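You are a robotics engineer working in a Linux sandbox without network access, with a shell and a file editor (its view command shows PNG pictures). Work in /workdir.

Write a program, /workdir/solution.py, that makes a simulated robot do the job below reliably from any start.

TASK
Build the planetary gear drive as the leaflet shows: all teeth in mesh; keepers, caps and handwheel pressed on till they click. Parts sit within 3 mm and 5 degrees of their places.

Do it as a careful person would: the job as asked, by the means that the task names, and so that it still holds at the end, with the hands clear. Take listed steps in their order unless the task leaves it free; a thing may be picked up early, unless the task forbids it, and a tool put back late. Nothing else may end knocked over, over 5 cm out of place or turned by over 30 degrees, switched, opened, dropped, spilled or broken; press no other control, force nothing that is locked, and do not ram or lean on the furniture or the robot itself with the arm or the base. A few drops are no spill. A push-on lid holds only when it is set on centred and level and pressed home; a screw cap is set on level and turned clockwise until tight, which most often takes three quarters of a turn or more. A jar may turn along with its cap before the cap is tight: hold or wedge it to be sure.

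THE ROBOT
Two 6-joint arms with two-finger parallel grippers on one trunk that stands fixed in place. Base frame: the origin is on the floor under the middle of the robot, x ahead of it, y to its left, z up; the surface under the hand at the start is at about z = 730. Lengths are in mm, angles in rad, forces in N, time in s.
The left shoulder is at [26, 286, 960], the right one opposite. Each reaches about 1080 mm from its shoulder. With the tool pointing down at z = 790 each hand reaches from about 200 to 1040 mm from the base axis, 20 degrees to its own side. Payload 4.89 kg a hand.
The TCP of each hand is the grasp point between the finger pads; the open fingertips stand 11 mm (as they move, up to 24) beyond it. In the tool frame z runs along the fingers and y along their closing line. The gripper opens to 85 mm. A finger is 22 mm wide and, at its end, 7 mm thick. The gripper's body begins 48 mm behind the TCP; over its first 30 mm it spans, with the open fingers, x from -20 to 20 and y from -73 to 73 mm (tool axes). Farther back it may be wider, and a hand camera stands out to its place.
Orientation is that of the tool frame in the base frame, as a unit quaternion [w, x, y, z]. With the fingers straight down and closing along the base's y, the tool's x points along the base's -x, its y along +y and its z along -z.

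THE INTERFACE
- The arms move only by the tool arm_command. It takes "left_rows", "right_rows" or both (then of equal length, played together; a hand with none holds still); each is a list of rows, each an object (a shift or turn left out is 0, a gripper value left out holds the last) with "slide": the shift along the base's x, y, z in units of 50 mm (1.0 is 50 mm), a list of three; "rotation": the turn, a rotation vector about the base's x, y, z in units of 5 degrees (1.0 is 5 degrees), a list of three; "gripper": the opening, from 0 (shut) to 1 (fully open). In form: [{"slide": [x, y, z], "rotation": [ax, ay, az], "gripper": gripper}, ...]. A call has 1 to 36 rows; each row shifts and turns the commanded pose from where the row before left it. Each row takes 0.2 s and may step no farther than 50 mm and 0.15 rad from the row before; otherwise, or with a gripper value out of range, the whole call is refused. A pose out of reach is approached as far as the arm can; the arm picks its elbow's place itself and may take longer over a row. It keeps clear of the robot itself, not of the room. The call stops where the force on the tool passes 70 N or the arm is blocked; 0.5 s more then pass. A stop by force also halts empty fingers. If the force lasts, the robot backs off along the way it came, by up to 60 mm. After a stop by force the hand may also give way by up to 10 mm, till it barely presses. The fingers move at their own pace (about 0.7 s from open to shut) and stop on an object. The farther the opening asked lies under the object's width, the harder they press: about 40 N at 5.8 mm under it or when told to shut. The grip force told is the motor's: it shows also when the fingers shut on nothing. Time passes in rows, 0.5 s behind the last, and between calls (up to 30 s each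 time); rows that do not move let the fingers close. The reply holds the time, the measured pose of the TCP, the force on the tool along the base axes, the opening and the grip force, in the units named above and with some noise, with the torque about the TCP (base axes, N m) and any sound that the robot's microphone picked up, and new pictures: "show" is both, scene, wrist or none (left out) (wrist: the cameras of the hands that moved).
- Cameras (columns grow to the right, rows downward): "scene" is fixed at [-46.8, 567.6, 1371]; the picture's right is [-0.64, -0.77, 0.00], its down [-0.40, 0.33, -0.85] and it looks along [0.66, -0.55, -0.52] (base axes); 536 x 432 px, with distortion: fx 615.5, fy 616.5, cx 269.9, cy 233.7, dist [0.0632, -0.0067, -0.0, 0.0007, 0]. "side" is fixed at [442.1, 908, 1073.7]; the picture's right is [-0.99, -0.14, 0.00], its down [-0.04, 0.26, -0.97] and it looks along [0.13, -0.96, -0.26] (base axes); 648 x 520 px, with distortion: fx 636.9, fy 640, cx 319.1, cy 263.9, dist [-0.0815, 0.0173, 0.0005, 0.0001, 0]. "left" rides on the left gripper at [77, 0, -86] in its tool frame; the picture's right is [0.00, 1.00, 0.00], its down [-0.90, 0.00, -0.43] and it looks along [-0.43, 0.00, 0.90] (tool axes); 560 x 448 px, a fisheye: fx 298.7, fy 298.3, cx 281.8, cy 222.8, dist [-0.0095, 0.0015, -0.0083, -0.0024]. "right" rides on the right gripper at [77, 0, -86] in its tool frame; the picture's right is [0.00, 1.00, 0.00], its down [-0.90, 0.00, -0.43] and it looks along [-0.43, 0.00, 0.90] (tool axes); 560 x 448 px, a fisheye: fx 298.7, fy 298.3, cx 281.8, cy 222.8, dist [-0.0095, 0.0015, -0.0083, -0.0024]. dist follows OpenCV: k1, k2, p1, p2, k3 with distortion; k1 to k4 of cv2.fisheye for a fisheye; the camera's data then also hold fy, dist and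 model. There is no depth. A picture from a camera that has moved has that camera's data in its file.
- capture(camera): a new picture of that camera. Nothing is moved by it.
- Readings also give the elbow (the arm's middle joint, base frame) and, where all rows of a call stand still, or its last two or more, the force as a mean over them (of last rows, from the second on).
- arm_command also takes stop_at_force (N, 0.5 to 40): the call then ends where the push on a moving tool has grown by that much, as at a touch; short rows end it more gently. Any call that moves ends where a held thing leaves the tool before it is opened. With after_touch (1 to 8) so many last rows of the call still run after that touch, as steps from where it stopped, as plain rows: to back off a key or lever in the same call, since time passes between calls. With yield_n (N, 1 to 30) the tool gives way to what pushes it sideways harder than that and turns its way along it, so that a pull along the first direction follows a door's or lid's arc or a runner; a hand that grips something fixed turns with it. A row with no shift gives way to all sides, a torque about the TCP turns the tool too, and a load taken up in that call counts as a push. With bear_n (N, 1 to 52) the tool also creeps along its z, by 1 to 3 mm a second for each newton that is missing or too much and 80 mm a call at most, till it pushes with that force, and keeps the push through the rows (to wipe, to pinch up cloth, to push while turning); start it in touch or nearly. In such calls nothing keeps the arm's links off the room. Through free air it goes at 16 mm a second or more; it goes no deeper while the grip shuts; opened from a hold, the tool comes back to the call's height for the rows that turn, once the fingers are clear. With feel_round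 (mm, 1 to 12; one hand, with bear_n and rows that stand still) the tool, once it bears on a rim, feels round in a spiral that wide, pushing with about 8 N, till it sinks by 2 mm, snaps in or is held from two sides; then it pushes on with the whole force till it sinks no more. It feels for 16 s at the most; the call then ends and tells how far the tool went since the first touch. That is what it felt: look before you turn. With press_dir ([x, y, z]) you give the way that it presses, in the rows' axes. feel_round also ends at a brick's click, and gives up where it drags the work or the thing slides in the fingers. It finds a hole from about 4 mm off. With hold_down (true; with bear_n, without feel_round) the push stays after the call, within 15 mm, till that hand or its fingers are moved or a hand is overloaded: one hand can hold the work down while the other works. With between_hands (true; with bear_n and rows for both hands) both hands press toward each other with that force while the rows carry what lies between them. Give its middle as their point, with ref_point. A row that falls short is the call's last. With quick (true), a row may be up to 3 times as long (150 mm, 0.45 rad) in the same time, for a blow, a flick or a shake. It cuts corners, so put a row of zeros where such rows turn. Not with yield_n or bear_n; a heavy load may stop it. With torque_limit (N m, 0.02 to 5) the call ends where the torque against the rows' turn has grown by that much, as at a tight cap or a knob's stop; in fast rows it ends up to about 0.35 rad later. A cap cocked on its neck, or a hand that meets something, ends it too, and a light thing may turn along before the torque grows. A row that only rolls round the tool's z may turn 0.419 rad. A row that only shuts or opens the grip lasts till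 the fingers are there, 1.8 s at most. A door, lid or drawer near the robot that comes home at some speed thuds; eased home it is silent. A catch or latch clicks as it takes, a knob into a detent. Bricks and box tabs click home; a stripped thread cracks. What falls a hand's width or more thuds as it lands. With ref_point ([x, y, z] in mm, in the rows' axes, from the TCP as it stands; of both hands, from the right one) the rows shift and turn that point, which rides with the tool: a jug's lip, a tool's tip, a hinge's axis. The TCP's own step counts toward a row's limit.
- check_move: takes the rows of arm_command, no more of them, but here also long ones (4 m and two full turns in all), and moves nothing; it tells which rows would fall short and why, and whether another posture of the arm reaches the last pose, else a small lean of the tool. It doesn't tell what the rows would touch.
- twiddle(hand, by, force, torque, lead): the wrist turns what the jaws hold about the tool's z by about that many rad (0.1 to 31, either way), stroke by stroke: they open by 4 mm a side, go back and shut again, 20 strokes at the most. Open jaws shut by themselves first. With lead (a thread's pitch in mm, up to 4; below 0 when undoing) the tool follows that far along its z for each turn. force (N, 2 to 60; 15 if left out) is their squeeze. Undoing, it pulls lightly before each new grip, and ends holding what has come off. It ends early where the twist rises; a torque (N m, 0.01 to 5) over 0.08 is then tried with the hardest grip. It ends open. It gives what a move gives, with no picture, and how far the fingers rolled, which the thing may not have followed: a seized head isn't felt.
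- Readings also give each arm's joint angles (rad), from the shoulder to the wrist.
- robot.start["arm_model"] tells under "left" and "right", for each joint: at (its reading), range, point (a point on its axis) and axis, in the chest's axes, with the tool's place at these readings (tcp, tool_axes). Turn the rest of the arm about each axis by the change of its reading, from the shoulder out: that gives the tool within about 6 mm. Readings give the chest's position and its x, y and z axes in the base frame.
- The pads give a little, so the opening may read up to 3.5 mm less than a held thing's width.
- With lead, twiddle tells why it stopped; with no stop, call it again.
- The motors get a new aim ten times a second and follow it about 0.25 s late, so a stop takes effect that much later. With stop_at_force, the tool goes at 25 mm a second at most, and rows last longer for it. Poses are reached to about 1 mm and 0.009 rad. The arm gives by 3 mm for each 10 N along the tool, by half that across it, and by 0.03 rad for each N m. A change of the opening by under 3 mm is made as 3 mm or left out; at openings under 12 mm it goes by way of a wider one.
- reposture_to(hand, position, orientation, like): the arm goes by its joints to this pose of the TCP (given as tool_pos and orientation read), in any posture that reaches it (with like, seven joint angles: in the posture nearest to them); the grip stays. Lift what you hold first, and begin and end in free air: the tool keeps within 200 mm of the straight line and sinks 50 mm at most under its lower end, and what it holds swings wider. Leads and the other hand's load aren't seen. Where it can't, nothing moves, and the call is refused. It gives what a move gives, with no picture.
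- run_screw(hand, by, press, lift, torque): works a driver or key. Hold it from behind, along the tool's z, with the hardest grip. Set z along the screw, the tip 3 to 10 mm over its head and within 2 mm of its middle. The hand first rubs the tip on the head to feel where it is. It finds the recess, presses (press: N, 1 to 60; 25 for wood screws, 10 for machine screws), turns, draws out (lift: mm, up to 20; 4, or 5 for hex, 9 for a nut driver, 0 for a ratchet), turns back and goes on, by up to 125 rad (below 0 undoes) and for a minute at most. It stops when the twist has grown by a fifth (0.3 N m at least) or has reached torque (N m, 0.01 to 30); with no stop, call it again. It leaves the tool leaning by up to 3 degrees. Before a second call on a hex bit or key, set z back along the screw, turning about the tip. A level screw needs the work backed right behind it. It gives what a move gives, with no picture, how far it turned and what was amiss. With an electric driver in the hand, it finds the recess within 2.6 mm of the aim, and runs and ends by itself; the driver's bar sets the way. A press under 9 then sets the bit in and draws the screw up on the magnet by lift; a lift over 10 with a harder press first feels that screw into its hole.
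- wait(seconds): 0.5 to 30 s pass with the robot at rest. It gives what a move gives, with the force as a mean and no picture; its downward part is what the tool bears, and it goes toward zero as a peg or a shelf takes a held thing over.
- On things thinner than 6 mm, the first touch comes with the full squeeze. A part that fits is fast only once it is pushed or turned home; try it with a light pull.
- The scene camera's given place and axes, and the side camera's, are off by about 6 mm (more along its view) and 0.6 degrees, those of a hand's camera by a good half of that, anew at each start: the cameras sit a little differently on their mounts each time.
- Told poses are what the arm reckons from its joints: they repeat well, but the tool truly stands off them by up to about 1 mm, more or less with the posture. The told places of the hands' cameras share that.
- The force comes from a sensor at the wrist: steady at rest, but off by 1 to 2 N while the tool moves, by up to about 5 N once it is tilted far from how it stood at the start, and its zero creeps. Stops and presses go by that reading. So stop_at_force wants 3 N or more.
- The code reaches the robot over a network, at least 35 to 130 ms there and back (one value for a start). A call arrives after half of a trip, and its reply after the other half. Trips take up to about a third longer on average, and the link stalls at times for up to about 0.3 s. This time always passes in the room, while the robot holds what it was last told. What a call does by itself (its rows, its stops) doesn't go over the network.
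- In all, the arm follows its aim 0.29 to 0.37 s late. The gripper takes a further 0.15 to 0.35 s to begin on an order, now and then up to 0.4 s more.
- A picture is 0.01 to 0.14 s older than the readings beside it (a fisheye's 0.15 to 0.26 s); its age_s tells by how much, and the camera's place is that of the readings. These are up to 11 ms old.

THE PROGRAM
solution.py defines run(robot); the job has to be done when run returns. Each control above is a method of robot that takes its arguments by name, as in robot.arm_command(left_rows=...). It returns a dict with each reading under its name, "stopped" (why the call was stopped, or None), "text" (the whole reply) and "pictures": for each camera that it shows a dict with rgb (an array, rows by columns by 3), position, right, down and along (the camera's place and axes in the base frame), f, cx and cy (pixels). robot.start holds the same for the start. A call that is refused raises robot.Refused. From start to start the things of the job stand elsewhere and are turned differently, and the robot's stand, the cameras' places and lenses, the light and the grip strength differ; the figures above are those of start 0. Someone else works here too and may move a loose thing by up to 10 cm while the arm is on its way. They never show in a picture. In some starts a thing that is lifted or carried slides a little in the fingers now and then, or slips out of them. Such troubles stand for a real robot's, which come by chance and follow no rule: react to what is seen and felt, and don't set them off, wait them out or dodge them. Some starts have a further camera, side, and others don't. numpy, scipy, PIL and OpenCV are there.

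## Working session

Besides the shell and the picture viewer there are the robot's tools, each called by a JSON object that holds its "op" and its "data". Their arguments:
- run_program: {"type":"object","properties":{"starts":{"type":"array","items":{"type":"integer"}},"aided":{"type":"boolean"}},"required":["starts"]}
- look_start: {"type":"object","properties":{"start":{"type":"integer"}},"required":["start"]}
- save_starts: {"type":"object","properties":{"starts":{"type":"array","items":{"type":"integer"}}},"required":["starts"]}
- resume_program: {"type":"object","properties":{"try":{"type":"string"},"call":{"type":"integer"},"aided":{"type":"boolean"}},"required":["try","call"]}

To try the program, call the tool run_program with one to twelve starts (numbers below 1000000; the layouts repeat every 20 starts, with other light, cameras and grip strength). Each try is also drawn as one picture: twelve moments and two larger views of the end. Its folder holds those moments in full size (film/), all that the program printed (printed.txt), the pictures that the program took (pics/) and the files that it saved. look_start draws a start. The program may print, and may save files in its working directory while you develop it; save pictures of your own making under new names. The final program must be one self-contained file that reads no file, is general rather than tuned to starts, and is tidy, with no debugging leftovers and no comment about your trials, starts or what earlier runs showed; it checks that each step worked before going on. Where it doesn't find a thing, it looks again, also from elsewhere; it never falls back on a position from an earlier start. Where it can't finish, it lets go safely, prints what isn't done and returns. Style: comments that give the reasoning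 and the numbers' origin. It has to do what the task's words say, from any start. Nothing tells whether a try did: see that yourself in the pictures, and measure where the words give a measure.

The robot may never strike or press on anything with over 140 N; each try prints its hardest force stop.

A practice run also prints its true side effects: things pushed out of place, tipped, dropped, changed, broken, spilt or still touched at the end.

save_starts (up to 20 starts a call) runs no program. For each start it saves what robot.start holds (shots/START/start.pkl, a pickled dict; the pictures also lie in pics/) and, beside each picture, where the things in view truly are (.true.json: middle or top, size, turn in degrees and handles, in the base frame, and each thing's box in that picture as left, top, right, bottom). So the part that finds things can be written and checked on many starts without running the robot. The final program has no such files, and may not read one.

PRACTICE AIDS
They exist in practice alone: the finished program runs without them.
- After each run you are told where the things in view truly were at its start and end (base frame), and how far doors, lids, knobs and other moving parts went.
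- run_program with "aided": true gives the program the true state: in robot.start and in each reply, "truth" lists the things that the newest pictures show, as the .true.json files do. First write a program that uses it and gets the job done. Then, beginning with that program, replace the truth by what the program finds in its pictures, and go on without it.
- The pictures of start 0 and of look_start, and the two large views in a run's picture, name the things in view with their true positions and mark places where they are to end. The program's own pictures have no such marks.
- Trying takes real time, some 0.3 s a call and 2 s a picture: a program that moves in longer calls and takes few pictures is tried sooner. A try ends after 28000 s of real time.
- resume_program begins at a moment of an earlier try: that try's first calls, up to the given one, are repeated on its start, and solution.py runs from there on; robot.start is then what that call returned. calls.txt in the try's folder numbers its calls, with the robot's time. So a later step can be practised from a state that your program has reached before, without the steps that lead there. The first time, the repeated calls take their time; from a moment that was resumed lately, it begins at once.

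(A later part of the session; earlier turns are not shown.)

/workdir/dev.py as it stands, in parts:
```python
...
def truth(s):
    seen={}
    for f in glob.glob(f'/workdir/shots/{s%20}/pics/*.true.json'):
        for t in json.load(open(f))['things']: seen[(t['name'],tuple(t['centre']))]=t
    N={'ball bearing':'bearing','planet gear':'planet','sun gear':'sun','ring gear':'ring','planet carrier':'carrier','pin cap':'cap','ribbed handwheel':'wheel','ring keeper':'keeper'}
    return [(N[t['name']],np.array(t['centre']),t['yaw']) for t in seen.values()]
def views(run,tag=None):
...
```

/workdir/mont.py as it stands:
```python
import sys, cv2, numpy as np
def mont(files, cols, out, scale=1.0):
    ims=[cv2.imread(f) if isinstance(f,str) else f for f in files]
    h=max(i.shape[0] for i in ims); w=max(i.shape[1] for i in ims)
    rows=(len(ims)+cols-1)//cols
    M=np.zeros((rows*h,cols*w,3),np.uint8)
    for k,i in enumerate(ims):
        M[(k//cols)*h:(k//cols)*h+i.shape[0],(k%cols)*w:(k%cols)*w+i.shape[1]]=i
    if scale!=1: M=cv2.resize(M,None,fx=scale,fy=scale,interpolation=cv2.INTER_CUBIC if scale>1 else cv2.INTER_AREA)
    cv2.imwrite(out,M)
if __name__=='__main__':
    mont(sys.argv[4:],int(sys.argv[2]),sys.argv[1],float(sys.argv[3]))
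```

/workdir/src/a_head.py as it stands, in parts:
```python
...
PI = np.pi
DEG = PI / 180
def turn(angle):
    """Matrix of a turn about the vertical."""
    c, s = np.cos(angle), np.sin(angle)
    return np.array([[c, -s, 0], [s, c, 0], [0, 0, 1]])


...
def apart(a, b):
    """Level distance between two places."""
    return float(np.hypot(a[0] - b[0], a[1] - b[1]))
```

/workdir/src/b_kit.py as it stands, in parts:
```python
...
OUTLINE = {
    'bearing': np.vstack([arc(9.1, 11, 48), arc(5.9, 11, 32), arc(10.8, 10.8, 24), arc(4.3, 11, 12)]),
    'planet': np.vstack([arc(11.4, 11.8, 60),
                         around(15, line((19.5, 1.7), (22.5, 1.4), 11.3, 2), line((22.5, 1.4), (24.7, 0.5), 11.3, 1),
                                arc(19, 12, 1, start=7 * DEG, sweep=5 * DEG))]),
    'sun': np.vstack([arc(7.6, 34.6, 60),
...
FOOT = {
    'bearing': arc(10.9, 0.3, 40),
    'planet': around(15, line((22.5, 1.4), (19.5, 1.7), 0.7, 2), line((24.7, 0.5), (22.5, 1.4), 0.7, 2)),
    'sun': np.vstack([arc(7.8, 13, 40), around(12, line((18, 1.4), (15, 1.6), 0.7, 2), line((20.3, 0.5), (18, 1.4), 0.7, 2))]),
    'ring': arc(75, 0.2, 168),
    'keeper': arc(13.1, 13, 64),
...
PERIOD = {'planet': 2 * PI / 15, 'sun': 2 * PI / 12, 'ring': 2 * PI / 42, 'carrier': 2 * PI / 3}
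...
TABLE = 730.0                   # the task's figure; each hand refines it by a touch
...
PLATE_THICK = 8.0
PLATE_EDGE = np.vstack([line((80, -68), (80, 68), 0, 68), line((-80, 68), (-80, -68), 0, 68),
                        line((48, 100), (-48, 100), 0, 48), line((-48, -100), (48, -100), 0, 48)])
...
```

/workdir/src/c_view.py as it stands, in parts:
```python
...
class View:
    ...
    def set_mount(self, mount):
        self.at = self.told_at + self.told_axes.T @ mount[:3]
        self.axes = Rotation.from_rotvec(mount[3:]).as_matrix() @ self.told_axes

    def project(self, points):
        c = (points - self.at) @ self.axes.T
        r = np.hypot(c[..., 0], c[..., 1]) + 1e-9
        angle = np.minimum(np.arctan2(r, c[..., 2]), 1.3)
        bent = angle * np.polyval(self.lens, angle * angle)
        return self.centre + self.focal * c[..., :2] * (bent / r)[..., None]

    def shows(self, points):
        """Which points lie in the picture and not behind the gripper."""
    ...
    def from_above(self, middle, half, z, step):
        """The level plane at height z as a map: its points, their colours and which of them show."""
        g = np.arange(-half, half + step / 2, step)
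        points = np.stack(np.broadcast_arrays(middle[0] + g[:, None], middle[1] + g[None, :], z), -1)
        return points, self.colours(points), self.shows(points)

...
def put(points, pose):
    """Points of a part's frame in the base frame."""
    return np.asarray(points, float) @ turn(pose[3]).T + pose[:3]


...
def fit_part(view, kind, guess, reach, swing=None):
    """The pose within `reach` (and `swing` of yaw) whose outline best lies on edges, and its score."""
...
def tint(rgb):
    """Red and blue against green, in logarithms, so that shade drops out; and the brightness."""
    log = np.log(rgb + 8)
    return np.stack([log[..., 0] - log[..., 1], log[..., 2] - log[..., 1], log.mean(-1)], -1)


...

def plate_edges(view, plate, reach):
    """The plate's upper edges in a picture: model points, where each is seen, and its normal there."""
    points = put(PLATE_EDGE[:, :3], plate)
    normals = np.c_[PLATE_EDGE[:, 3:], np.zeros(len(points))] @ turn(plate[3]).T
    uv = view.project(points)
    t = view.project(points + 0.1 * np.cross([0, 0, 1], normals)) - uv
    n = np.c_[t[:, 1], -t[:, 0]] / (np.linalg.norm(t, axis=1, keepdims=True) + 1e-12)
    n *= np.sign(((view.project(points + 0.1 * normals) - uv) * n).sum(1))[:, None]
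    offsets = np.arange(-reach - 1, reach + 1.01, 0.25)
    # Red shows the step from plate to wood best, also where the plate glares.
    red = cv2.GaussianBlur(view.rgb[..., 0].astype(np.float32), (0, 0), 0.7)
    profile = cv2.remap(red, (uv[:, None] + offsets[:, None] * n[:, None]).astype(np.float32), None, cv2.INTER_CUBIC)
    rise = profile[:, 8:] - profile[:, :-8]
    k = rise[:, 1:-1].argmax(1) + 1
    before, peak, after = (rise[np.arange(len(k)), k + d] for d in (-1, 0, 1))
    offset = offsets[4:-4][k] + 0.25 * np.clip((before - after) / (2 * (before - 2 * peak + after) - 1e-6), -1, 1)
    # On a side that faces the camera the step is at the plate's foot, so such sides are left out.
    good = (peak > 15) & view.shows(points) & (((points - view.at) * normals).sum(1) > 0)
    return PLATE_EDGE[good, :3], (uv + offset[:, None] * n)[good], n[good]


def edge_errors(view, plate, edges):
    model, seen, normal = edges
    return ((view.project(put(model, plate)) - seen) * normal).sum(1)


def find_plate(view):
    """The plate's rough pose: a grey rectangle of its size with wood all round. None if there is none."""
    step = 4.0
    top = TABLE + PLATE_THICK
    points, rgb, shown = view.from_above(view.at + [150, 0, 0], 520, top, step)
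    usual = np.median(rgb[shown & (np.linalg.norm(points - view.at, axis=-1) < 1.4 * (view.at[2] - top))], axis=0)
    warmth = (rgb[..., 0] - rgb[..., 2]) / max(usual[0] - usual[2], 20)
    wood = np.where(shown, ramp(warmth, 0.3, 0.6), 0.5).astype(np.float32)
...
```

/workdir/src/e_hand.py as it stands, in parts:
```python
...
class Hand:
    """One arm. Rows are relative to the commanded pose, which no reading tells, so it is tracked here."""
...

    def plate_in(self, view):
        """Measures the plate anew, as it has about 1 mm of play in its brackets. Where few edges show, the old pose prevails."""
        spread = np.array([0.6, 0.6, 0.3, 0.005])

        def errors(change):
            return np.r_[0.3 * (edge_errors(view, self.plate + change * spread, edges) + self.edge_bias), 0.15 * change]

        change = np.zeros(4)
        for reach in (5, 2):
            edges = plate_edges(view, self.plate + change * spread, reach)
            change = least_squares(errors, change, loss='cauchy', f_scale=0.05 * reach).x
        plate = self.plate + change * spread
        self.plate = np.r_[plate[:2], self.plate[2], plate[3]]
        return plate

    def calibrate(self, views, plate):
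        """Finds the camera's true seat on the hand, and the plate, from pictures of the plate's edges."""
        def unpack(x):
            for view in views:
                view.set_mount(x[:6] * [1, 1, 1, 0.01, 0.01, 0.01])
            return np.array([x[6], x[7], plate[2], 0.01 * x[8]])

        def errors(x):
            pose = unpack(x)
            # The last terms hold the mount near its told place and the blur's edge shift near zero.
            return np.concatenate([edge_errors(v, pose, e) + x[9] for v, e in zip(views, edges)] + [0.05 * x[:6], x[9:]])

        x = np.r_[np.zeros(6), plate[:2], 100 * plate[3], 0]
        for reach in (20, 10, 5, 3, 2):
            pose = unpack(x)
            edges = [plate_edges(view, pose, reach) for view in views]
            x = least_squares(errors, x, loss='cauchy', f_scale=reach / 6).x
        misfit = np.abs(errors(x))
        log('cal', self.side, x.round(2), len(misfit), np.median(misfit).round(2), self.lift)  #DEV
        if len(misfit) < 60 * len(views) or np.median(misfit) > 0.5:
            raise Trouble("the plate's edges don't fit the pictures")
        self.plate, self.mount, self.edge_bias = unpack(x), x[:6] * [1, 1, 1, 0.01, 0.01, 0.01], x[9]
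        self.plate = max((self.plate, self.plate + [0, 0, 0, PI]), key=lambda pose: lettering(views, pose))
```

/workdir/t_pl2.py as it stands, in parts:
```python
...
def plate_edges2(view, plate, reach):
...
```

```bash
cd /workdir && cat > t_pl3.py <<'EOF'
exec(open('t_pl2.py').read())
bins=[-1,-.6,-.4,-.2,-.1,-.03,.03,.1,.2,.4,.6,1.5]
print(bins)
for s in range(1,7):
    V=views(f'011_start{s}'); cal={}
    for v in V:
        if v.info['tag']=='survey' and v.info['side'] not in cal: cal[v.info['side']]=v.info['plate'],v.info['mount']
    F=[];E=[]
    for v in V[:75]:
        if v.info['tag'] not in('held','after','survey'): continue
        p,m=cal[v.info['side']]; v.set_mount(m)
        mo,se,n,f,sc=plate_edges2(v,p,4)
        e=edge_errors(v,p,(mo,se,n)); F+=list(f[sc>1]);E+=list((-e/sc)[sc>1])
    F=np.array(F);E=np.array(E)
    print(s,' '.join('%5.2f/%4.2f'%(np.median(E[k]),np.std(E[k])) if (k:=(F>a)&(F<=b)).sum()>5 else '    -     ' for a,b in zip(bins,bins[1:])))
ims=[]
V=views('011_start6','held')
for v,pl in ((V[10],V[9].info['plate']),(V[9],V[9].info['plate'])):
    im=cv2.resize((255*(v.rgb/255.)**0.7).astype(np.uint8)[:,:,::-1],None,fx=2,fy=2,interpolation=cv2.INTER_CUBIC)
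    m,seen,n,f,sc=plate_edges2(v,pl,5)
    for q in v.project(put(m[::3],pl)): cv2.circle(im,tuple(np.round(2*q+.5).astype(int).tolist()),1,(255,0,0),-1)
    for q in seen: cv2.circle(im,tuple(np.round(2*q+.5).astype(int).tolist()),1,(0,255,0),-1)
    ims.append(im); print(v.info['side'],pl)
cv2.imwrite('v/a.png',np.hstack(ims))
EOF
python3 t_pl3.py
```

```text
[-1, -0.6, -0.4, -0.2, -0.1, -0.03, 0.03, 0.1, 0.2, 0.4, 0.6, 1.5]
1 -0.16/0.42  0.44/0.61 -0.47/0.55 -0.73/0.19  0.75/0.11 -0.49/0.28 -0.42/0.97 -0.29/0.23     -          -          -     
2  0.03/0.35 -0.11/0.29 -0.09/0.56 -0.19/0.40     -       0.42/0.89  0.34/0.34  0.41/0.14     -          -          -     
3  0.29/0.33 -0.34/0.36 -0.35/0.45 -0.56/0.14     -      -0.32/0.83 -0.25/0.35 -0.44/0.10     -          -          -     
4 -0.07/0.29  0.07/0.09 -0.34/0.39  0.10/0.17  0.14/0.34 -0.17/0.84 -0.48/0.34 -0.50/0.06     -          -          -     
5 -0.16/0.47  0.38/0.51 -0.38/0.15     -      -0.39/0.10 -0.24/1.12     -      -0.07/0.62     -          -          -     
6 -0.01/0.38  0.48/0.42 -0.39/0.55  0.43/0.18 -0.26/0.40     -      -0.49/0.99     -          -          -          -     
right [625.82   9.48 738.    -0.  ]
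left [625.82   9.48 738.    -0.  ]
```

View /workdir/v/a.png

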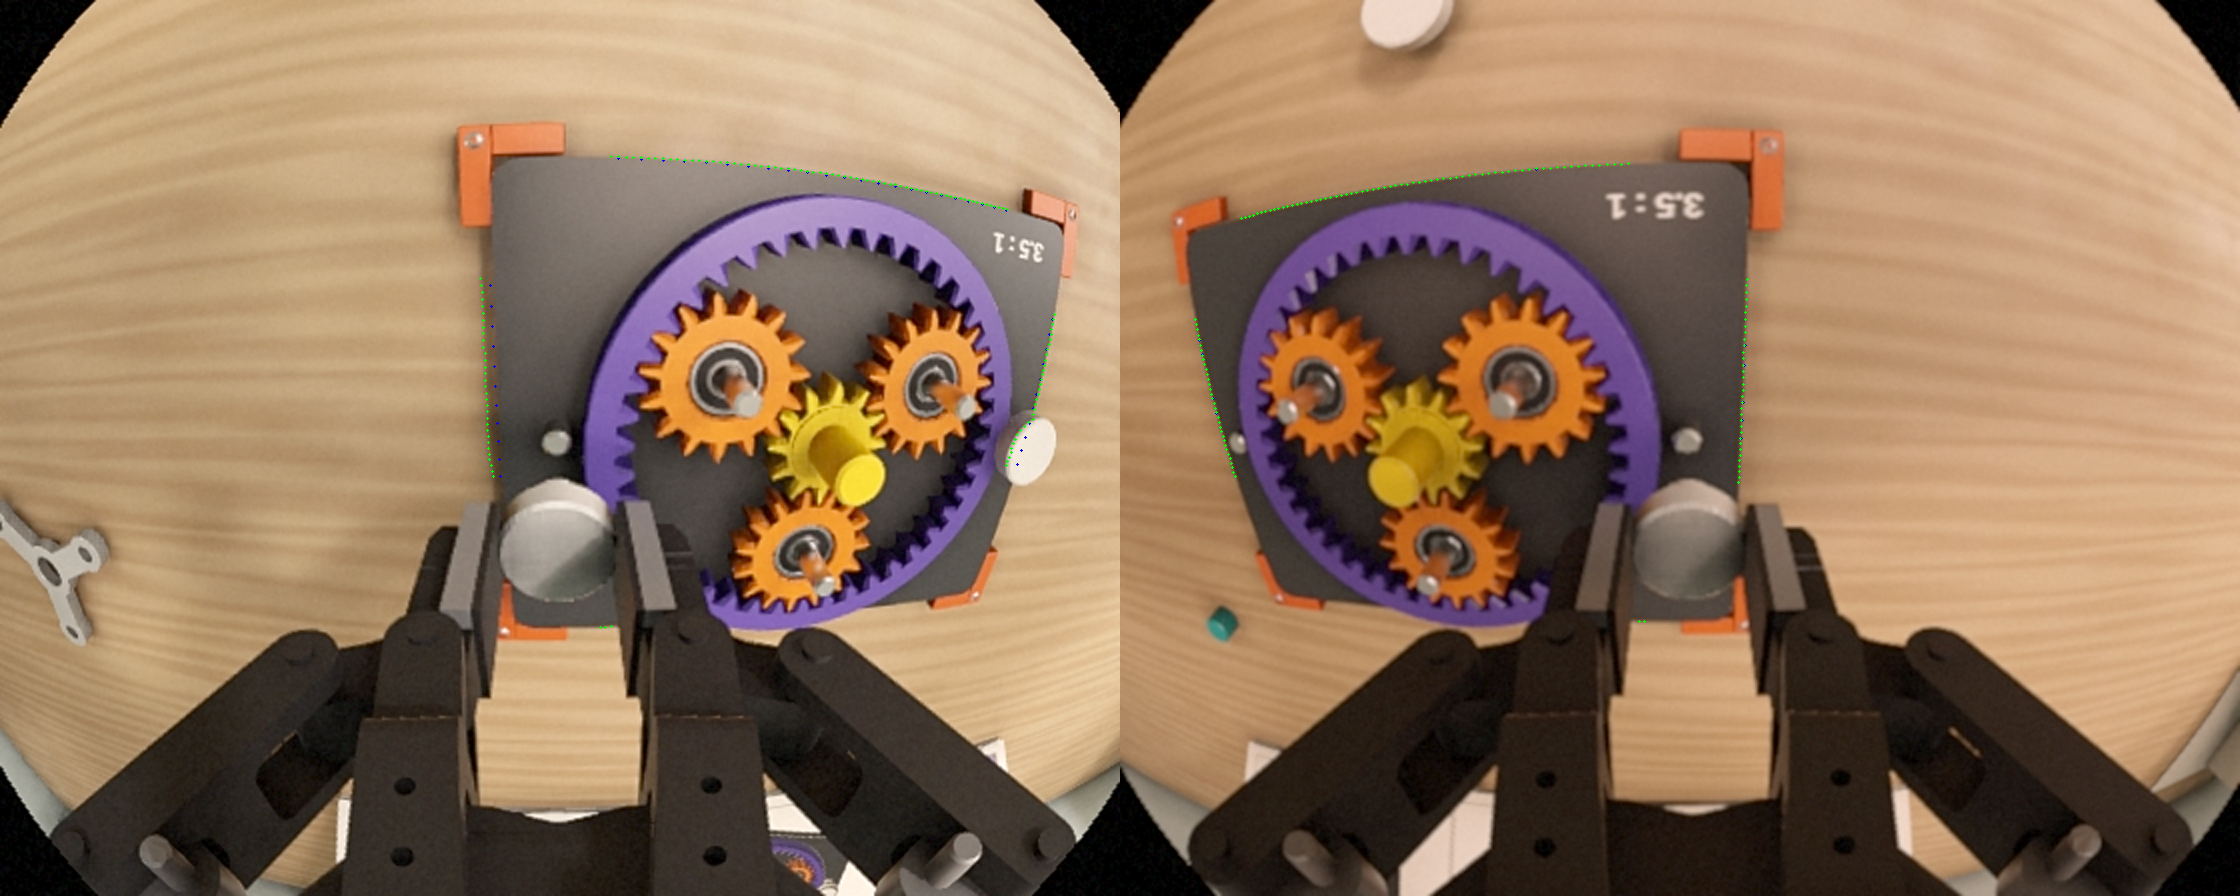

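```bash
cd /workdir && python3 - <<'EOF'
s=open('src/c_view.py').read()
a=s.index('def plate_edges'); b=s.index('def edge_errors')
s=s[:a]+'''def plate_edges(view, plate, reach):
    """The plate's outline in a picture: model points, where each is seen, and its normal there."""
    model = PLATE_EDGE[:, :3].copy()
    normals = np.c_[PLATE_EDGE[:, 3:], np.zeros(len(model))] @ turn(plate[3]).T
    # On a side that faces the camera, the outline is the plate's foot.
    model[((view.at - put(model, plate)) * normals).sum(1) > 0, 2] = -PLATE_THICK
    points = put(model, plate)
    uv = view.project(points)
    t = view.project(points + 0.1 * np.cross([0, 0, 1], normals)) - uv
    n = np.c_[t[:, 1], -t[:, 0]] / (np.linalg.norm(t, axis=1, keepdims=True) + 1e-12)
    n *= np.sign(((view.project(points + 0.1 * normals) - uv) * n).sum(1))[:, None]
    rgb = cv2.GaussianBlur(view.rgb.astype(np.float32), (0, 0), 0.7)

    def across(middles, offsets):
        return cv2.remap(rgb, (middles[:, None] + offsets[:, None] * n[:, None]).astype(np.float32), None, cv2.INTER_CUBIC)

    # Red shows the step from plate to wood best, also where the plate glares.
    offsets = np.arange(-reach - 1, reach + 1.01, 0.25)
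    profile = across(uv, offsets)[..., 0]
    rise = profile[:, 8:] - profile[:, :-8]
    k = rise[:, 1:-1].argmax(1) + 1
    before, peak, after = (rise[np.arange(len(k)), k + d] for d in (-1, 0, 1))
    offset = offsets[4:-4][k] + 0.25 * np.clip((before - after) / (2 * (before - 2 * peak + after) - 1e-6), -1, 1)
    seen = uv + offset[:, None] * n
    # The step has to go from the plate's grey to wood: that leaves out shadows and the parts that hide the edge.
    inside, outside = np.moveaxis(tint(np.maximum(across(seen, np.array([-2.5, 2.5])), 0))[..., :2], 1, 0)
    good = (peak > 15) & view.shows(points) & ((outside - inside) @ [1, -1] > 0.15)
    if good.any():
        good &= np.linalg.norm(inside - np.median(inside[good], axis=0), axis=1) < 0.15
    return model[good], seen[good], n[good]


'''+s[b:]
open('src/c_view.py','w').write(s)
s=open('src/e_hand.py').read()
a=s.index('    def plate_in'); b=s.index('    def calibrate')
s=s[:a]+'''    def plate_in(self, view):
        """The plate's pose in this picture. Its brackets leave it 1 mm of play, and the arm errs by as much."""
        spread = np.array([0.6, 0.6, 0.3, 0.004])

        def errors(change):
            return np.r_[0.3 * (edge_errors(view, self.plate + change * spread, edges) + self.edge_bias), 0.15 * change]

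        change = np.zeros(4)
        for reach in (4, 2):
            edges = plate_edges(view, self.plate + change * spread, reach)
            change = least_squares(errors, change, bounds=(-3, 3), loss='cauchy', f_scale=0.05 * reach).x
        return self.plate + change * spread

'''+s[b:]
open('src/e_hand.py','w').write(s)
EOF
cat > t_pl3.py <<'EOF'
from dev import *
import re
for s in map(int,sys.argv[1:]):
    run=f'011_start{s}'
    V=views(run); cal={}
    bias={m[0]:float(m[1].split()[-1]) for m in re.findall(r'# cal (\w+) \[(.*?)\]',open(f'runs/{run}/trace.txt').read())}
    for v in V:
        if v.info['tag']=='survey' and v.info['side'] not in cal: cal[v.info['side']]=v.info['plate']
    print(s)
    for v in V:
        if v.info['tag'] not in('held','after'): continue
        h=Hand.__new__(Hand); h.plate=cal[v.info['side']]; h.edge_bias=bias[v.info['side']]
        p=h.plate_in(v); m=plate_edges(v,p,2)[0]
        cnt=[int((m[:,0]>79).sum()),int((m[:,0]<-79).sum()),int((m[:,1]>99).sum()),int((m[:,1]<-99).sum())]
        d=(p-h.plate)*[1,1,1,1/DEG]
        print('\n' if v.info['tag']=='held' else '   ',v.info['side'][0],v.info['n'],' '.join('%5.2f'%x for x in d),'%2d %2d %2d %2d'%tuple(cnt),end='')
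    print()
EOF
python3 t_pl3.py 1 2 3 4 6
```

```text
1

 r 29 -0.11 -0.02 -0.02  0.03 16 66 30 29    r 30  0.57 -0.05 -0.03  0.02 21 58 31 31
 r 34  0.42 -0.18  0.03  0.00  0 68 48 48    r 35  0.36 -0.29 -0.13  0.02 18 68 48 48
 r 39  0.40 -0.33 -0.09  0.20 18 68 26  7    r 40  0.18 -0.01 -0.00  0.19 24 68 27  8
 r 44 -0.01 -0.49  0.22 -0.03 17 57  8 25    r 45 -0.02 -0.53  0.03 -0.05 24 64  9 28
 l 49  0.50 -0.65  0.07  0.05 13 68 45 48    l 50  0.41 -0.48 -0.08  0.02 38 68 47 48
 l 54  0.36 -0.76 -0.02  0.05 17 67 39  0    l 55  0.76 -0.49 -0.02  0.09 25 68 42  0
 l 59  0.56 -0.95  0.03  0.08 33 68  0 32    l 60  0.51 -0.71  0.12  0.02 41 68  0 33
 l 64  0.14 -0.74 -0.02  0.04  7 68 34 35    l 65  0.56 -0.39 -0.04  0.03 12 68 30 32
 l 69  0.50 -0.73  0.01 -0.00  0 30  1 37    l 70  0.55 -0.76  0.04  0.02 11 68  7 36
 r 74  0.42 -0.75 -0.04  0.05  2 68 33 33    r 76  0.53  0.17 -0.35  0.02  4 68 48 30
 r 80  0.05  0.02  0.17 -0.03  2 67 20 21    r 81  0.44 -0.02  0.07 -0.06  4 67 21 32
 r 85  0.36  0.12  0.08  0.09  9 67 34 10    r 86  0.36  0.19  0.04  0.02 10 66 34 15
 r 90  0.60  0.31 -0.15  0.03  0 68 33 33    r 91  0.45  0.30 -0.23  0.05  0 68 33 33
 l 95  0.63 -0.02 -0.03 -0.02  1 68 19 19    l 96  0.16  0.37 -0.11  0.18  6 68 21 21
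 r 100  0.12  0.26  0.11  0.02  0 49 19 20    r 101  0.14  0.14 -0.03  0.03  3 60 22 22
 r 118  0.56  0.21 -0.01  0.04  0 68 22 22    r 120 -0.59  0.12 -0.06  0.02  0 68 22 22    r 121 -0.63  0.06 -0.13  0.03 44  0 35 35
2

 r 29  0.30 -0.00 -0.04  0.03 16 68 29 29    r 30  0.58 -0.08 -0.13  0.03 20 68 31 31
 r 34  0.51 -0.12  0.07  0.03  0 68 48 48    r 35  0.66 -0.01 -0.16 -0.02 18 68 48 48
 l 39  0.33 -0.08  0.08  0.13 19 68 23  5    l 40 -0.34  0.05 -0.06  0.15 24 68 25  7
 r 44 -0.51  0.08  0.05  0.01 18 68  8 26    r 46 -0.27  0.16  0.04  0.05 24 68  9 26
 r 50 -0.15  0.42  0.08  0.06 13 68 45 48    r 51  0.23  0.18 -0.21  0.03 38 68 47 48
 l 55 -0.24  0.20  0.02  0.05 13 68 36  0    l 56 -0.47  0.41 -0.01  0.03 21 68 38  0
 l 60 -0.63  0.45 -0.09  0.07 12 68  0 37    l 62 -0.29  0.49  0.16  0.08 20 67  0 41
 l 66 -0.49  0.42  0.23  0.02  9 68 31 33    l 67 -0.55  0.62  0.29  0.03 13 68 28 30
 l 71 -0.37  0.35  0.02 -0.01  0 25 48  2    l 72 -0.25  0.58  0.04  0.03 13 48 48  5
 r 76 -0.28  0.33 -0.07 -0.01  2 68 34 34    r 77 -0.20  0.49 -0.17 -0.05  5 68 48 31
 r 81 -0.03  0.22  0.19 -0.03  2 66 21 17    r 82  0.30  0.03 -0.10 -0.03  5 67 21 25
 l 86 -0.09  0.14 -0.09  0.07 12 68  9 34    l 88 -0.68 -0.35 -0.15  0.05 13 68 14 35
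 r 92 -0.19 -0.46  0.13  0.02  0 51 33 33    r 93  0.45 -0.36 -0.10 -0.03  0 52 33 33
 r 97  0.35 -0.27  0.17  0.23  2 68 19 19    r 98  0.08 -0.14 -0.09  0.10  6 68 22 21
 r 102  0.42 -0.25  0.01  0.01  2 68 19 19    r 103  0.32 -0.09 -0.06  0.04  5 68 22 21
 r 107  0.18 -0.20 -0.10  0.01  0 68 22 22    r 109  0.43 -0.10 -0.07 -0.00  0 68 22 21
3

 r 29  0.06  0.27 -0.07  0.03 16 68 29 29    r 30  0.25 -0.37  0.08  0.09 20 68 31 31
 r 38  0.46 -0.33 -0.06  0.03  0 68 48 48    r 39  0.31 -0.43  0.26  0.04 17 68 48 48
 l 48  0.10 -0.21 -0.07  0.10 18 68 26  8    l 49  0.49 -0.62  0.15  0.07 24 68 27 10
 r 53  0.48 -0.44  0.02 -0.02 18 68  7 25    r 54  0.32 -0.57 -0.12  0.01 23 68  9 26
 l 58  0.50 -0.22  0.01  0.00 13 68 48 47    l 59  0.33 -0.43  0.04  0.01 38 68 48 48
 l 63  0.27 -0.44 -0.02  0.01 15 68 40  0    l 64  0.37 -0.69 -0.03 -0.01 22 68 42  0
 r 68  0.32 -0.46 -0.02 -0.00 23 68  0 24    r 69  0.48 -0.52  0.21  0.02 37 68  0 30
 l 73  0.27 -0.56  0.12  0.00  8 68 33 36    l 74  0.41 -0.54 -0.00  0.01 12 68 31 33
 l 78  0.25 -0.49 -0.01 -0.03  0 32 48  0
 l 83  0.37 -0.39  0.02 -0.05  0 29 48  3    l 84  0.59 -0.49  0.01 -0.01 12 55 48  7
 l 88  0.25 -0.56  0.23  0.05  2 68 34 34    l 90  0.18 -0.54  0.02  0.02  4 68 48 31
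 r 94  0.46 -0.80  0.03 -0.11  2 68 21 13    r 95  0.51 -0.70  0.15  0.01  5 68 21 18
 r 99  0.75 -0.64  0.04 -0.02 10 68 35 10    r 100  0.54 -0.71  0.08  0.00 10 67 35 14
 r 104  0.44 -0.37  0.04  0.03  0 68 34 33    r 105  0.61 -0.14  0.11  0.02  0 68 34 33
 r 109  0.48  0.11  0.14  0.16  1 68 19 13    r 110  0.42 -0.32  0.06  0.25  5 68 21 21
 r 114  0.45 -0.29 -0.09  0.12  0 68 19 19    r 115  0.09 -0.38 -0.03  0.03  4 68 21 21
 r 124  0.12 -0.30  0.04  0.05  0 68 23 22
 r 130  0.05 -0.47  0.10  0.04  0 68 22 21
 r 136  0.00 -0.16  0.03  0.02  0 68 22 22
 r 142  0.19  0.11  0.09 -0.03  0 68 22 22
 r 148  0.22  0.25  0.26  0.04  0 68 22 22
 r 154  0.27  0.02  0.18 -0.04  0 68 22 22
4

 r 29 -0.27  0.24 -0.06 -0.01 15 68 30 30    r 30 -0.06  0.08  0.09 -0.06 21 68 32 32
 r 34 -0.04 -0.19 -0.00  0.02  0 68 48 48    r 36  0.38  0.19  0.04 -0.03 17 68 48 48
 r 40  0.65  0.21 -0.07  0.20 17 68 26  8    r 41  0.49 -0.08 -0.13  0.13 24 68 28 10
 r 45  0.18  0.03  0.08  0.03 18 68  8 25    r 47  0.34  0.25  0.10  0.01 23 68 10 28
 l 51  0.33  0.04 -0.15 -0.03 14 35 48 46    l 52  0.52  0.19 -0.04 -0.01 38 39 48 47
 l 56  0.43  0.22  0.13  0.09 34 68 30  1    l 57  0.50  0.07  0.24  0.10 46 68 32  2
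 l 61  0.13  0.10  0.43  0.00 17 68  0 42    l 62  0.27 -0.22  0.20 -0.01 21 68  0 43
 l 66  0.19 -0.02  0.10 -0.02  0 68 34 34    l 67  0.44  0.05  0.10 -0.00 10 68 31 31
 l 71  0.32  0.13 -0.23 -0.01  0 28 48  4    l 72  0.39  0.15 -0.15 -0.01 11 61 48  8
 r 76  0.47  0.04 -0.14 -0.06  2 68 34 34    r 78  0.20  0.21 -0.21  0.05  4 68 48 33
 r 82  0.31  0.05  0.37  0.04  2 68 21 14    r 84 -0.75 -0.65  0.41 -0.06  3 68 21 36
 r 88 -0.83 -0.51 -0.07 -0.07 10 68 34 12    r 89 -0.67 -0.42 -0.12 -0.05  9 68 34 16
 r 93  0.03 -0.39  0.02 -0.01  0 38 34 32    r 94  0.32  0.01 -0.02  0.10  0 68 34 34
 r 98  0.51 -0.05 -0.05  0.25  0 68 21 17    r 99  0.19 -0.06  0.14  0.17  4 66 23 10
 r 103  0.31 -0.04  0.25  0.15  1 63 22 22    r 104  0.25 -0.11  0.19  0.12  3 68 23 23
 r 108  0.40 -0.05  0.14  0.13  0 68 23 22    r 110  0.45  0.03  0.04  0.04  0 68 22 22
6

 r 29 -0.10  0.08  0.21  0.05 16 68 29 29    r 30  0.14 -0.13  0.02  0.03 20 68 31 32
 r 34  0.05 -0.16  0.09  0.04  0 53 48 48    r 36  0.28  0.12  0.02  0.04 18 68 48 48
 r 40  0.36 -0.05  0.10  0.22 18 68 25  8    r 41  0.51 -0.45 -0.03  0.19 24 68 26  9
 r 45  0.42 -0.65  0.02  0.05 18 68  8 25    r 47  0.26 -0.62  0.10  0.03 24 68  9 26
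 l 51  0.20 -0.75 -0.04  0.01 14 68 46 48    l 52  0.56 -0.42  0.01  0.01 38 68 47 48
 l 56  0.63 -0.45  0.23  0.10 35 68 31  1    l 57  0.77 -0.41  0.04  0.07 45 68 33  2
 l 61  0.40 -0.40  0.09  0.01 16 68  0 40    l 62  0.56 -0.57  0.16  0.06 23 68  0 41
 r 66  0.34 -0.52  0.24  0.01  9 68 33 35    r 67  0.22 -0.36  0.15  0.02 13 68 30 32
 l 71  0.70 -0.38  0.10 -0.03  0 29 48  3    l 72  0.60 -0.36  0.03 -0.01 11 60 48  8
 l 76  0.55 -0.47  0.08 -0.01  2 68 34 34    l 77  0.54 -0.64 -0.08  0.03  5 68 48 32
 r 81  0.42 -0.54  0.11 -0.01  2 67 21  2    r 83 -0.05 -0.70  0.13 -0.01  5 67 21 15    r 84  0.17 -0.51  0.11  0.08 42  6 34 16
 r 105  1.80 -0.00 -0.00 -0.02  0  7  0  0
 r 110 -1.80 -0.06 -0.02  0.69  0  4  0  0    r 112  0.38 -0.44  0.25 -0.01  3 67 21 18    r 113  0.57 -0.50  0.10  0.02 43  5 34 19
```

```bash
cd /workdir && grep -h -E "^# (hover wheel|after|NOT AT|TROUBLE)" runs/011_start*/trace.txt | cut -c1-150 | sort -s -k2,3 | awk '{print}' | head -150; cat > t_w.py <<'EOF'
from dev import *
ims=[]
for s in (1,2,3,4):
    V=views(f'011_start{s}')
    w=[t for t in truth(s) if t[0]=='wheel'][0][1]
    idx=[i for i,v in enumerate(V) if v.info['tag']=='hover' and apart(v.tcp,w)<5]
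    if not idx: continue
    i=idx[0]
    for v in (V[i-1],V[i],V[i+1]):
        pts,rgb,sh=v.from_above(w,30,TABLE+16,0.15)
        ims.append((255*(rgb/255.)**0.7).astype(np.uint8)[:,:,::-1].copy())
mont(ims,3,'v/a.png')
EOF
python3 t_w.py
```

```text
# NOT AT [ 600.76 -150.44  730.      0.  ]
# NOT AT [583.62  20.33 738.     0.  ]
# NOT AT [583.23  20.3  738.     0.  ]
# NOT AT [583.55  20.35 738.     0.  ]
# NOT AT [583.55  19.9  738.     0.  ]
# NOT AT [583.59  20.33 738.     0.  ]
# NOT AT [583.38  19.94 738.     0.  ]
# NOT AT [613.89 174.02 730.     0.  ]
# NOT AT [ 722.79 -114.78  781.87   -0.01]
# NOT AT [ 430.37 -425.34  730.      0.  ]
# NOT AT [621.   104.04 730.     0.  ]
# TROUBLE no wheel was found
# TROUBLE no wheel was found
# TROUBLE no wheel was found
# TROUBLE no wheel was found
# TROUBLE no wheel was found
# TROUBLE no wheel was found
# TROUBLE no bearing was found
# TROUBLE no bearing was found
# TROUBLE no bearing was found
# TROUBLE no bearing was found
# TROUBLE no bearing was found
# TROUBLE no bearing was found
# TROUBLE no bearing was found
# TROUBLE the wheel is not seen at its place
# TROUBLE the right arm did not arrive: stopped in row 3 (right hand): the held thing left the tool; the commanded pose is now the measured one
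# TROUBLE the fingers closed to 12 mm on the bearing
# TROUBLE the ring slid in the fingers
# TROUBLE the right arm did not arrive: stopped in row 4 (right hand): the held thing left the tool; the commanded pose is now the measured one
# TROUBLE the wheel stuck 12 mm above its seat
# TROUBLE the wheel stuck 12 mm above its seat
# TROUBLE the wheel stuck 12 mm above its seat
# TROUBLE the wheel stuck 12 mm above its seat
# TROUBLE the wheel stuck 12 mm above its seat
# TROUBLE the wheel stuck 12 mm above its seat
# TROUBLE the bearing is no longer where it was seen
# TROUBLE the keeper is not seen at its place
# TROUBLE the right arm did not arrive: stopped in row 2 (right hand): the held thing left the tool; the commanded pose is now the measured one
# TROUBLE the keeper slid in the fingers
# TROUBLE the keeper is not seen at its place
# TROUBLE the right arm did not arrive: stopped in row 2 (right hand): the held thing left the tool; the commanded pose is now the measured one
# TROUBLE the keeper is no longer where it was seen
# TROUBLE the keeper is no longer where it was seen
# after bearing [-0.1   0.28  0.    0.  ] 0.61 1.0
# after bearing [-0.1  -0.12  0.    0.  ] 0.5 1.0
# after bearing [-0.12  0.2   0.    0.  ] 0.49 1.0
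# after bearing [-0.25 -0.1   0.    0.  ] 0.46 1.0
# after bearing [-0.13  0.33  0.    0.  ] 0.62 1.0
# after bearing [-0.28 -0.05  0.    0.  ] 0.48 1.0
# after bearing [-0.78  0.55  0.    0.  ] 0.47 1.0
# after bearing [-0.4   0.18  0.    0.  ] 0.5 1.0
# after bearing [-0.    0.18  0.    0.  ] 0.61 1.0
# after bearing [-0.36 -0.1   0.    0.  ] 0.49 1.0
# after bearing [-0.24  0.36  0.    0.  ] 0.41 1.0
# after bearing [-0.36  0.05  0.    0.  ] 0.48 1.0
# after bearing [-0.18  0.17  0.    0.  ] 0.63 1.0
# after bearing [-0.58  0.25  0.    0.  ] 0.49 1.0
# after bearing [0.17 0.2  0.   0.  ] 0.49 1.0
# after bearing [-0.62 -0.1   0.    0.  ] 0.49 1.0
# after bearing [-0.25  0.18  0.    0.  ] 0.63 1.0
# after bearing [-0.46 -0.13  0.    0.  ] 0.44 1.0
# after bearing [-0.74  0.28  0.    0.  ] 0.47 1.0
# after bearing [-0.19  0.12  0.    0.  ] 0.71 1.0
# after bearing [-0.44  0.1   0.    0.  ] 0.54 1.0
# after bearing [-0.78  0.    0.    0.  ] 0.54 1.0
# after bearing [-0.66  0.17  0.    0.  ] 0.54 1.0
# after cap [-0.17  0.05  0.    0.  ] 0.57 0.98
# after cap [-0.23  0.45  0.    0.  ] 0.42 0.98
# after cap [-0.45  0.17  0.    0.  ] 0.54 1.0
# after cap [-0.24  0.24  0.    0.  ] 0.56 1.0
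# after cap [0.1  0.36 0.   0.  ] 0.51 0.99
# after cap [-0.05  0.19  0.    0.  ] 0.51 1.0
# after cap [-0.12  0.25  0.    0.  ] 0.57 1.0
# after cap [-0.47  0.26  0.    0.  ] 0.51 1.0
# after cap [-0.11  0.31  0.    0.  ] 0.54 1.0
# after cap [-0.23 -0.05  0.    0.  ] 0.55 1.0
# after cap [-0.3   0.17  0.    0.  ] 0.54 0.98
# after cap [-0.18  0.05  0.    0.  ] 0.54 1.0
# after carrier [-0.17  0.17  0.   -0.  ] 0.59 0.59
# after carrier [-1.04 -0.    0.    0.  ] 0.52 0.4
# after carrier [-0.25 -0.1   0.    0.  ] 0.55 0.7
# after carrier [-0.17  0.05  0.    0.  ] 0.55 0.7
# after keeper [0.18 0.35 0.   0.  ] 0.77 0.38
# after keeper [0.05 0.32 0.   0.  ] 0.8 0.99
# after keeper [0.1 0.4 0.  0. ] 0.76 0.53
# after keeper [0.1 0.2 0.  0. ] 0.81 0.99
# after keeper [0.05 0.36 0.   0.  ] 0.77 1.0
# after keeper [0.13 0.41 0.   0.  ] 0.81 1.0
# after keeper [0.05 0.17 0.   0.  ] 0.76 0.68
# after keeper [0.32 0.32 0.   0.  ] 0.8 1.0
# after keeper [0.   0.32 0.   0.  ] 0.77 0.98
# after keeper [-1.35  3.16  0.    0.  ] 0.82 1.0
# after keeper [1.27 3.23 0.   0.  ] 0.83 1.0
# after keeper [-1.25  3.09  0.    0.  ] 0.82 1.0
# after keeper [1.27 3.02 0.   0.  ] 0.84 1.0
# after planet [ 0.49  0.39  0.   -0.  ] 0.55 0.71
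# after planet [ 0.54 -0.12  0.    0.01] 0.55 0.75
# after planet [0.25 0.05 0.   0.02] 0.53 0.69
# after planet [0.25 0.1  0.   0.  ] 0.58 0.76
# after planet [-0.69  0.64  0.    0.01] 0.54 0.77
# after planet [-0.32  0.61  0.    0.02] 0.56 0.72
# after planet [0.68 0.28 0.   0.02] 0.54 0.72
# after planet [0.33 0.18 0.   0.02] 0.55 0.8
# after planet [0.13 0.66 0.   0.  ] 0.57 0.77
# after planet [ 0.38  0.05  0.   -0.01] 0.54 0.73
# after planet [0.27 0.55 0.   0.03] 0.57 0.77
# after planet [0.24 0.6  0.   0.02] 0.57 0.73
# after planet [ 0.32 -0.32  0.   -0.  ] 0.55 0.73
# after planet [0.71 0.27 0.   0.02] 0.58 0.8
# after planet [ 0.34  0.    0.   -0.01] 0.57 0.76
# after ring [ 0.5  -0.43  0.    0.01] 0.7 0.96
# after ring [-1.26  0.27  0.    0.01] 0.63 0.97
# after ring [ 0.    0.    0.   -0.01] 0.56 0.97
# after ring [ 0.62  0.13  0.   -0.  ] 0.63 0.97
# after ring [ 0.67 -0.27  0.    0.  ] 0.59 0.96
# after sun [-0.3   0.3   0.    0.01] 0.43 0.71
# after sun [-0.86  0.23  0.    0.01] 0.42 0.7
# after sun [0.36 0.   0.   0.03] 0.4 0.74
# after sun [0.15 0.2  0.   0.  ] 0.44 0.72
# after sun [0.3  0.49 0.   0.02] 0.5 0.77
# after wheel [ 0.25 -0.9   0.    0.  ] 0.19 0.53
# after wheel [-5.29  0.16  0.    0.  ] 0.39 0.45
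# after wheel [0.1  0.18 0.   0.  ] 0.31 0.93
# after wheel [ 0.44 -0.06  0.    0.  ] 0.31 0.95
# hover wheel [ 601.47 -150.2   730.      0.  ] near-over [-0.71 -0.54  0.    0.  ] 0.53
# hover wheel [ 771.   -166.51  730.      0.  ] near-over [-0.7  -0.22  0.    0.  ] 0.45
# hover wheel [ 800.71 -212.15  730.      0.  ] near-over [ 0.1  -0.33  0.    0.  ] 0.44
# hover wheel [ 813.48 -200.64  730.      0.  ] near-over [-0.05 -0.36  0.    0.  ] 0.43
# hover wheel [ 812.73 -202.7   730.      0.  ] near-over [ 0.05 -0.2   0.    0.  ] 0.44
# hover wheel [ 811.9  -202.44  730.      0.  ] near-over [ 0.   -0.33  0.    0.  ] 0.46
# hover wheel [ 811.05 -201.93  730.      0.  ] near-over [-0.05 -0.3   0.    0.  ] 0.43
# hover wheel [ 810.89 -201.73  730.      0.  ] near-over [-0.28  0.    0.    0.  ] 0.44
# hover wheel [ 810.38 -201.8   730.      0.  ] near-over [-0.5   0.05  0.    0.  ] 0.43
# hover wheel [ 507.48 -414.03  730.      0.  ] near-over [-0.12 -0.98  0.    0.  ] 0.45
```

View /workdir/v/a.png

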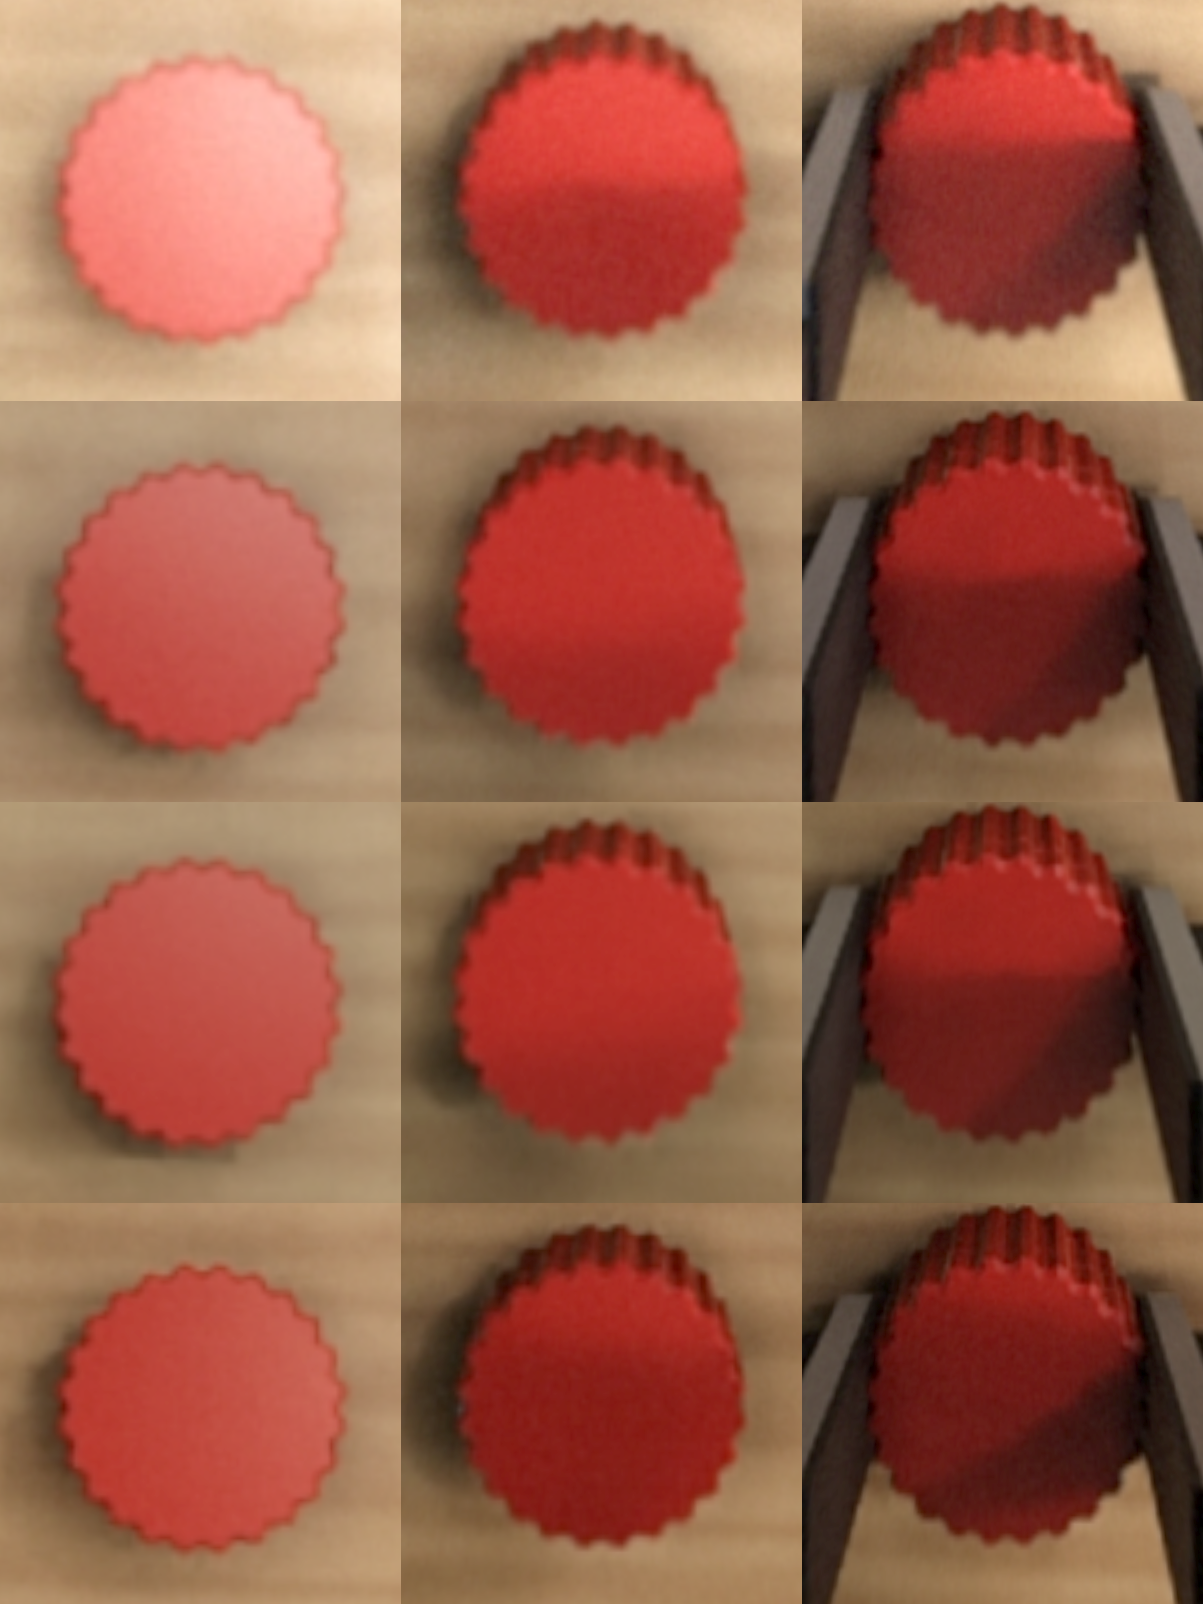

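```bash
cd /workdir && cat > t_w2.py <<'EOF'
from dev import *
def ribs(r0,amp,z,count=120):
    a=2*PI*(np.arange(count)+.5)/count
    r=r0+amp*np.cos(24*a); n=a+np.arctan(24*amp*np.sin(24*a)/r)
    return np.c_[r*np.cos(a),r*np.sin(a),np.full(count,float(z)),np.cos(n),np.sin(n)]
S=[]
for s in (1,2,3,4):
    V=views(f'011_start{s}')
    w=[t for t in truth(s) if t[0]=='wheel'][0]
    i=[i for i,v in enumerate(V) if v.info['tag']=='hover' and apart(v.tcp,w[1])<5][0]
    S.append((np.r_[w[1][:2],TABLE,0],V[i-1:i+2])); print(w)
PERIOD['wheel']=2*PI/24
for r0,amp,z in [(21,0,15.8),(21,.3,15.8),(21,.5,15.8),(21,.7,15.8),(20.7,.5,15.8),(21.3,.5,15.8),(21,.5,15.3),(21,.5,16.3),(20.7,.5,16.1)]:
    OUTLINE['wheel']=ribs(r0,amp,z); FOOT['wheel']=ribs(r0+.3,amp,.3)
    R=[[fit_part(v,'wheel',g,3) for v in vs] for g,vs in S]
    sc=np.array([[r[1] for r in rr] for rr in R]); P=np.array([[r[0] for r in rr] for rr in R])
    print(r0,amp,z,sc.mean(0),'hover-over',(P[:,1]-P[:,0]).mean(0)[:2],'grip-hover',(P[:,2]-P[:,1]).mean(0)[:2],np.degrees(P[:,:,3]).round(1).ravel())
EOF
python3 t_w2.py
```

```text
('wheel', array([ 601., -151.,  738.]), -119.0)
('wheel', array([ 770., -167.,  738.]), 171.0)
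('wheel', array([ 801., -212.,  738.]), -86.0)
('wheel', array([ 507., -415.,  738.]), -99.0)
21 0 15.8 [0.49 0.47 0.39] hover-over [-0.39 -0.5 ] grip-hover [-0.06  0.48] [ -9.4  -2.1  -0.5  10.3   8.8   7.3  10.1  -5.9   3.4 -10.  -10.5  -2. ]
21 0.3 15.8 [0.56 0.56 0.47] hover-over [-0.2  -0.36] grip-hover [-0.21  0.58] [ 2.8  3.4  3.   7.3  7.6 -7.6 -9.6 -9.4  5.2  7.4  7.5 -7.9]
21 0.5 15.8 [0.56 0.56 0.5 ] hover-over [-0.19 -0.3 ] grip-hover [-0.26  0.66] [ 2.8  3.4  3.   7.3  7.5  7.4 -9.6 -9.5  5.2 -7.5  7.3 -8.1]
21 0.7 15.8 [0.52 0.53 0.48] hover-over [-0.22 -0.22] grip-hover [-0.26  0.61] [ 2.9  3.5  3.1  7.3  7.7 -7.7 -9.5 -9.5  5.3 -7.5  7.4  6.9]
20.7 0.5 15.8 [0.54 0.54 0.46] hover-over [-0.52 -0.25] grip-hover [-0.28  0.66] [ 2.9  3.4  2.9  7.2  7.8 -7.6 -9.9 -9.4  5.5  7.8  7.4 -8.1]
21.3 0.5 15.8 [0.57 0.55 0.5 ] hover-over [-0.07 -0.15] grip-hover [-0.23  0.56] [ 3.   3.5  2.9  7.4  7.6 -7.8 -9.5 -9.5  5.2 -7.6  7.3 -8.1]
21 0.5 15.3 [0.56 0.56 0.51] hover-over [-0.02 -0.34] grip-hover [-0.21  0.65] [ 2.9  3.4  3.   7.2  7.5 -7.6 -9.6 -9.5  5.3 -7.5  7.3 -8. ]
21 0.5 16.3 [0.56 0.55 0.47] hover-over [-0.39 -0.28] grip-hover [-0.36  0.65] [ 2.9  3.4  2.9  7.3  7.6  7.3 -9.5 -9.5  5.1 -7.5  7.3 -8.2]
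20.7 0.5 16.1 [0.54 0.55 0.46] hover-over [-0.61 -0.24] grip-hover [-0.32  0.67] [ 2.8  3.4  2.9  7.1  7.7 -7.6 -9.7 -9.4  5.4  7.7  7.4 -8.4]
```

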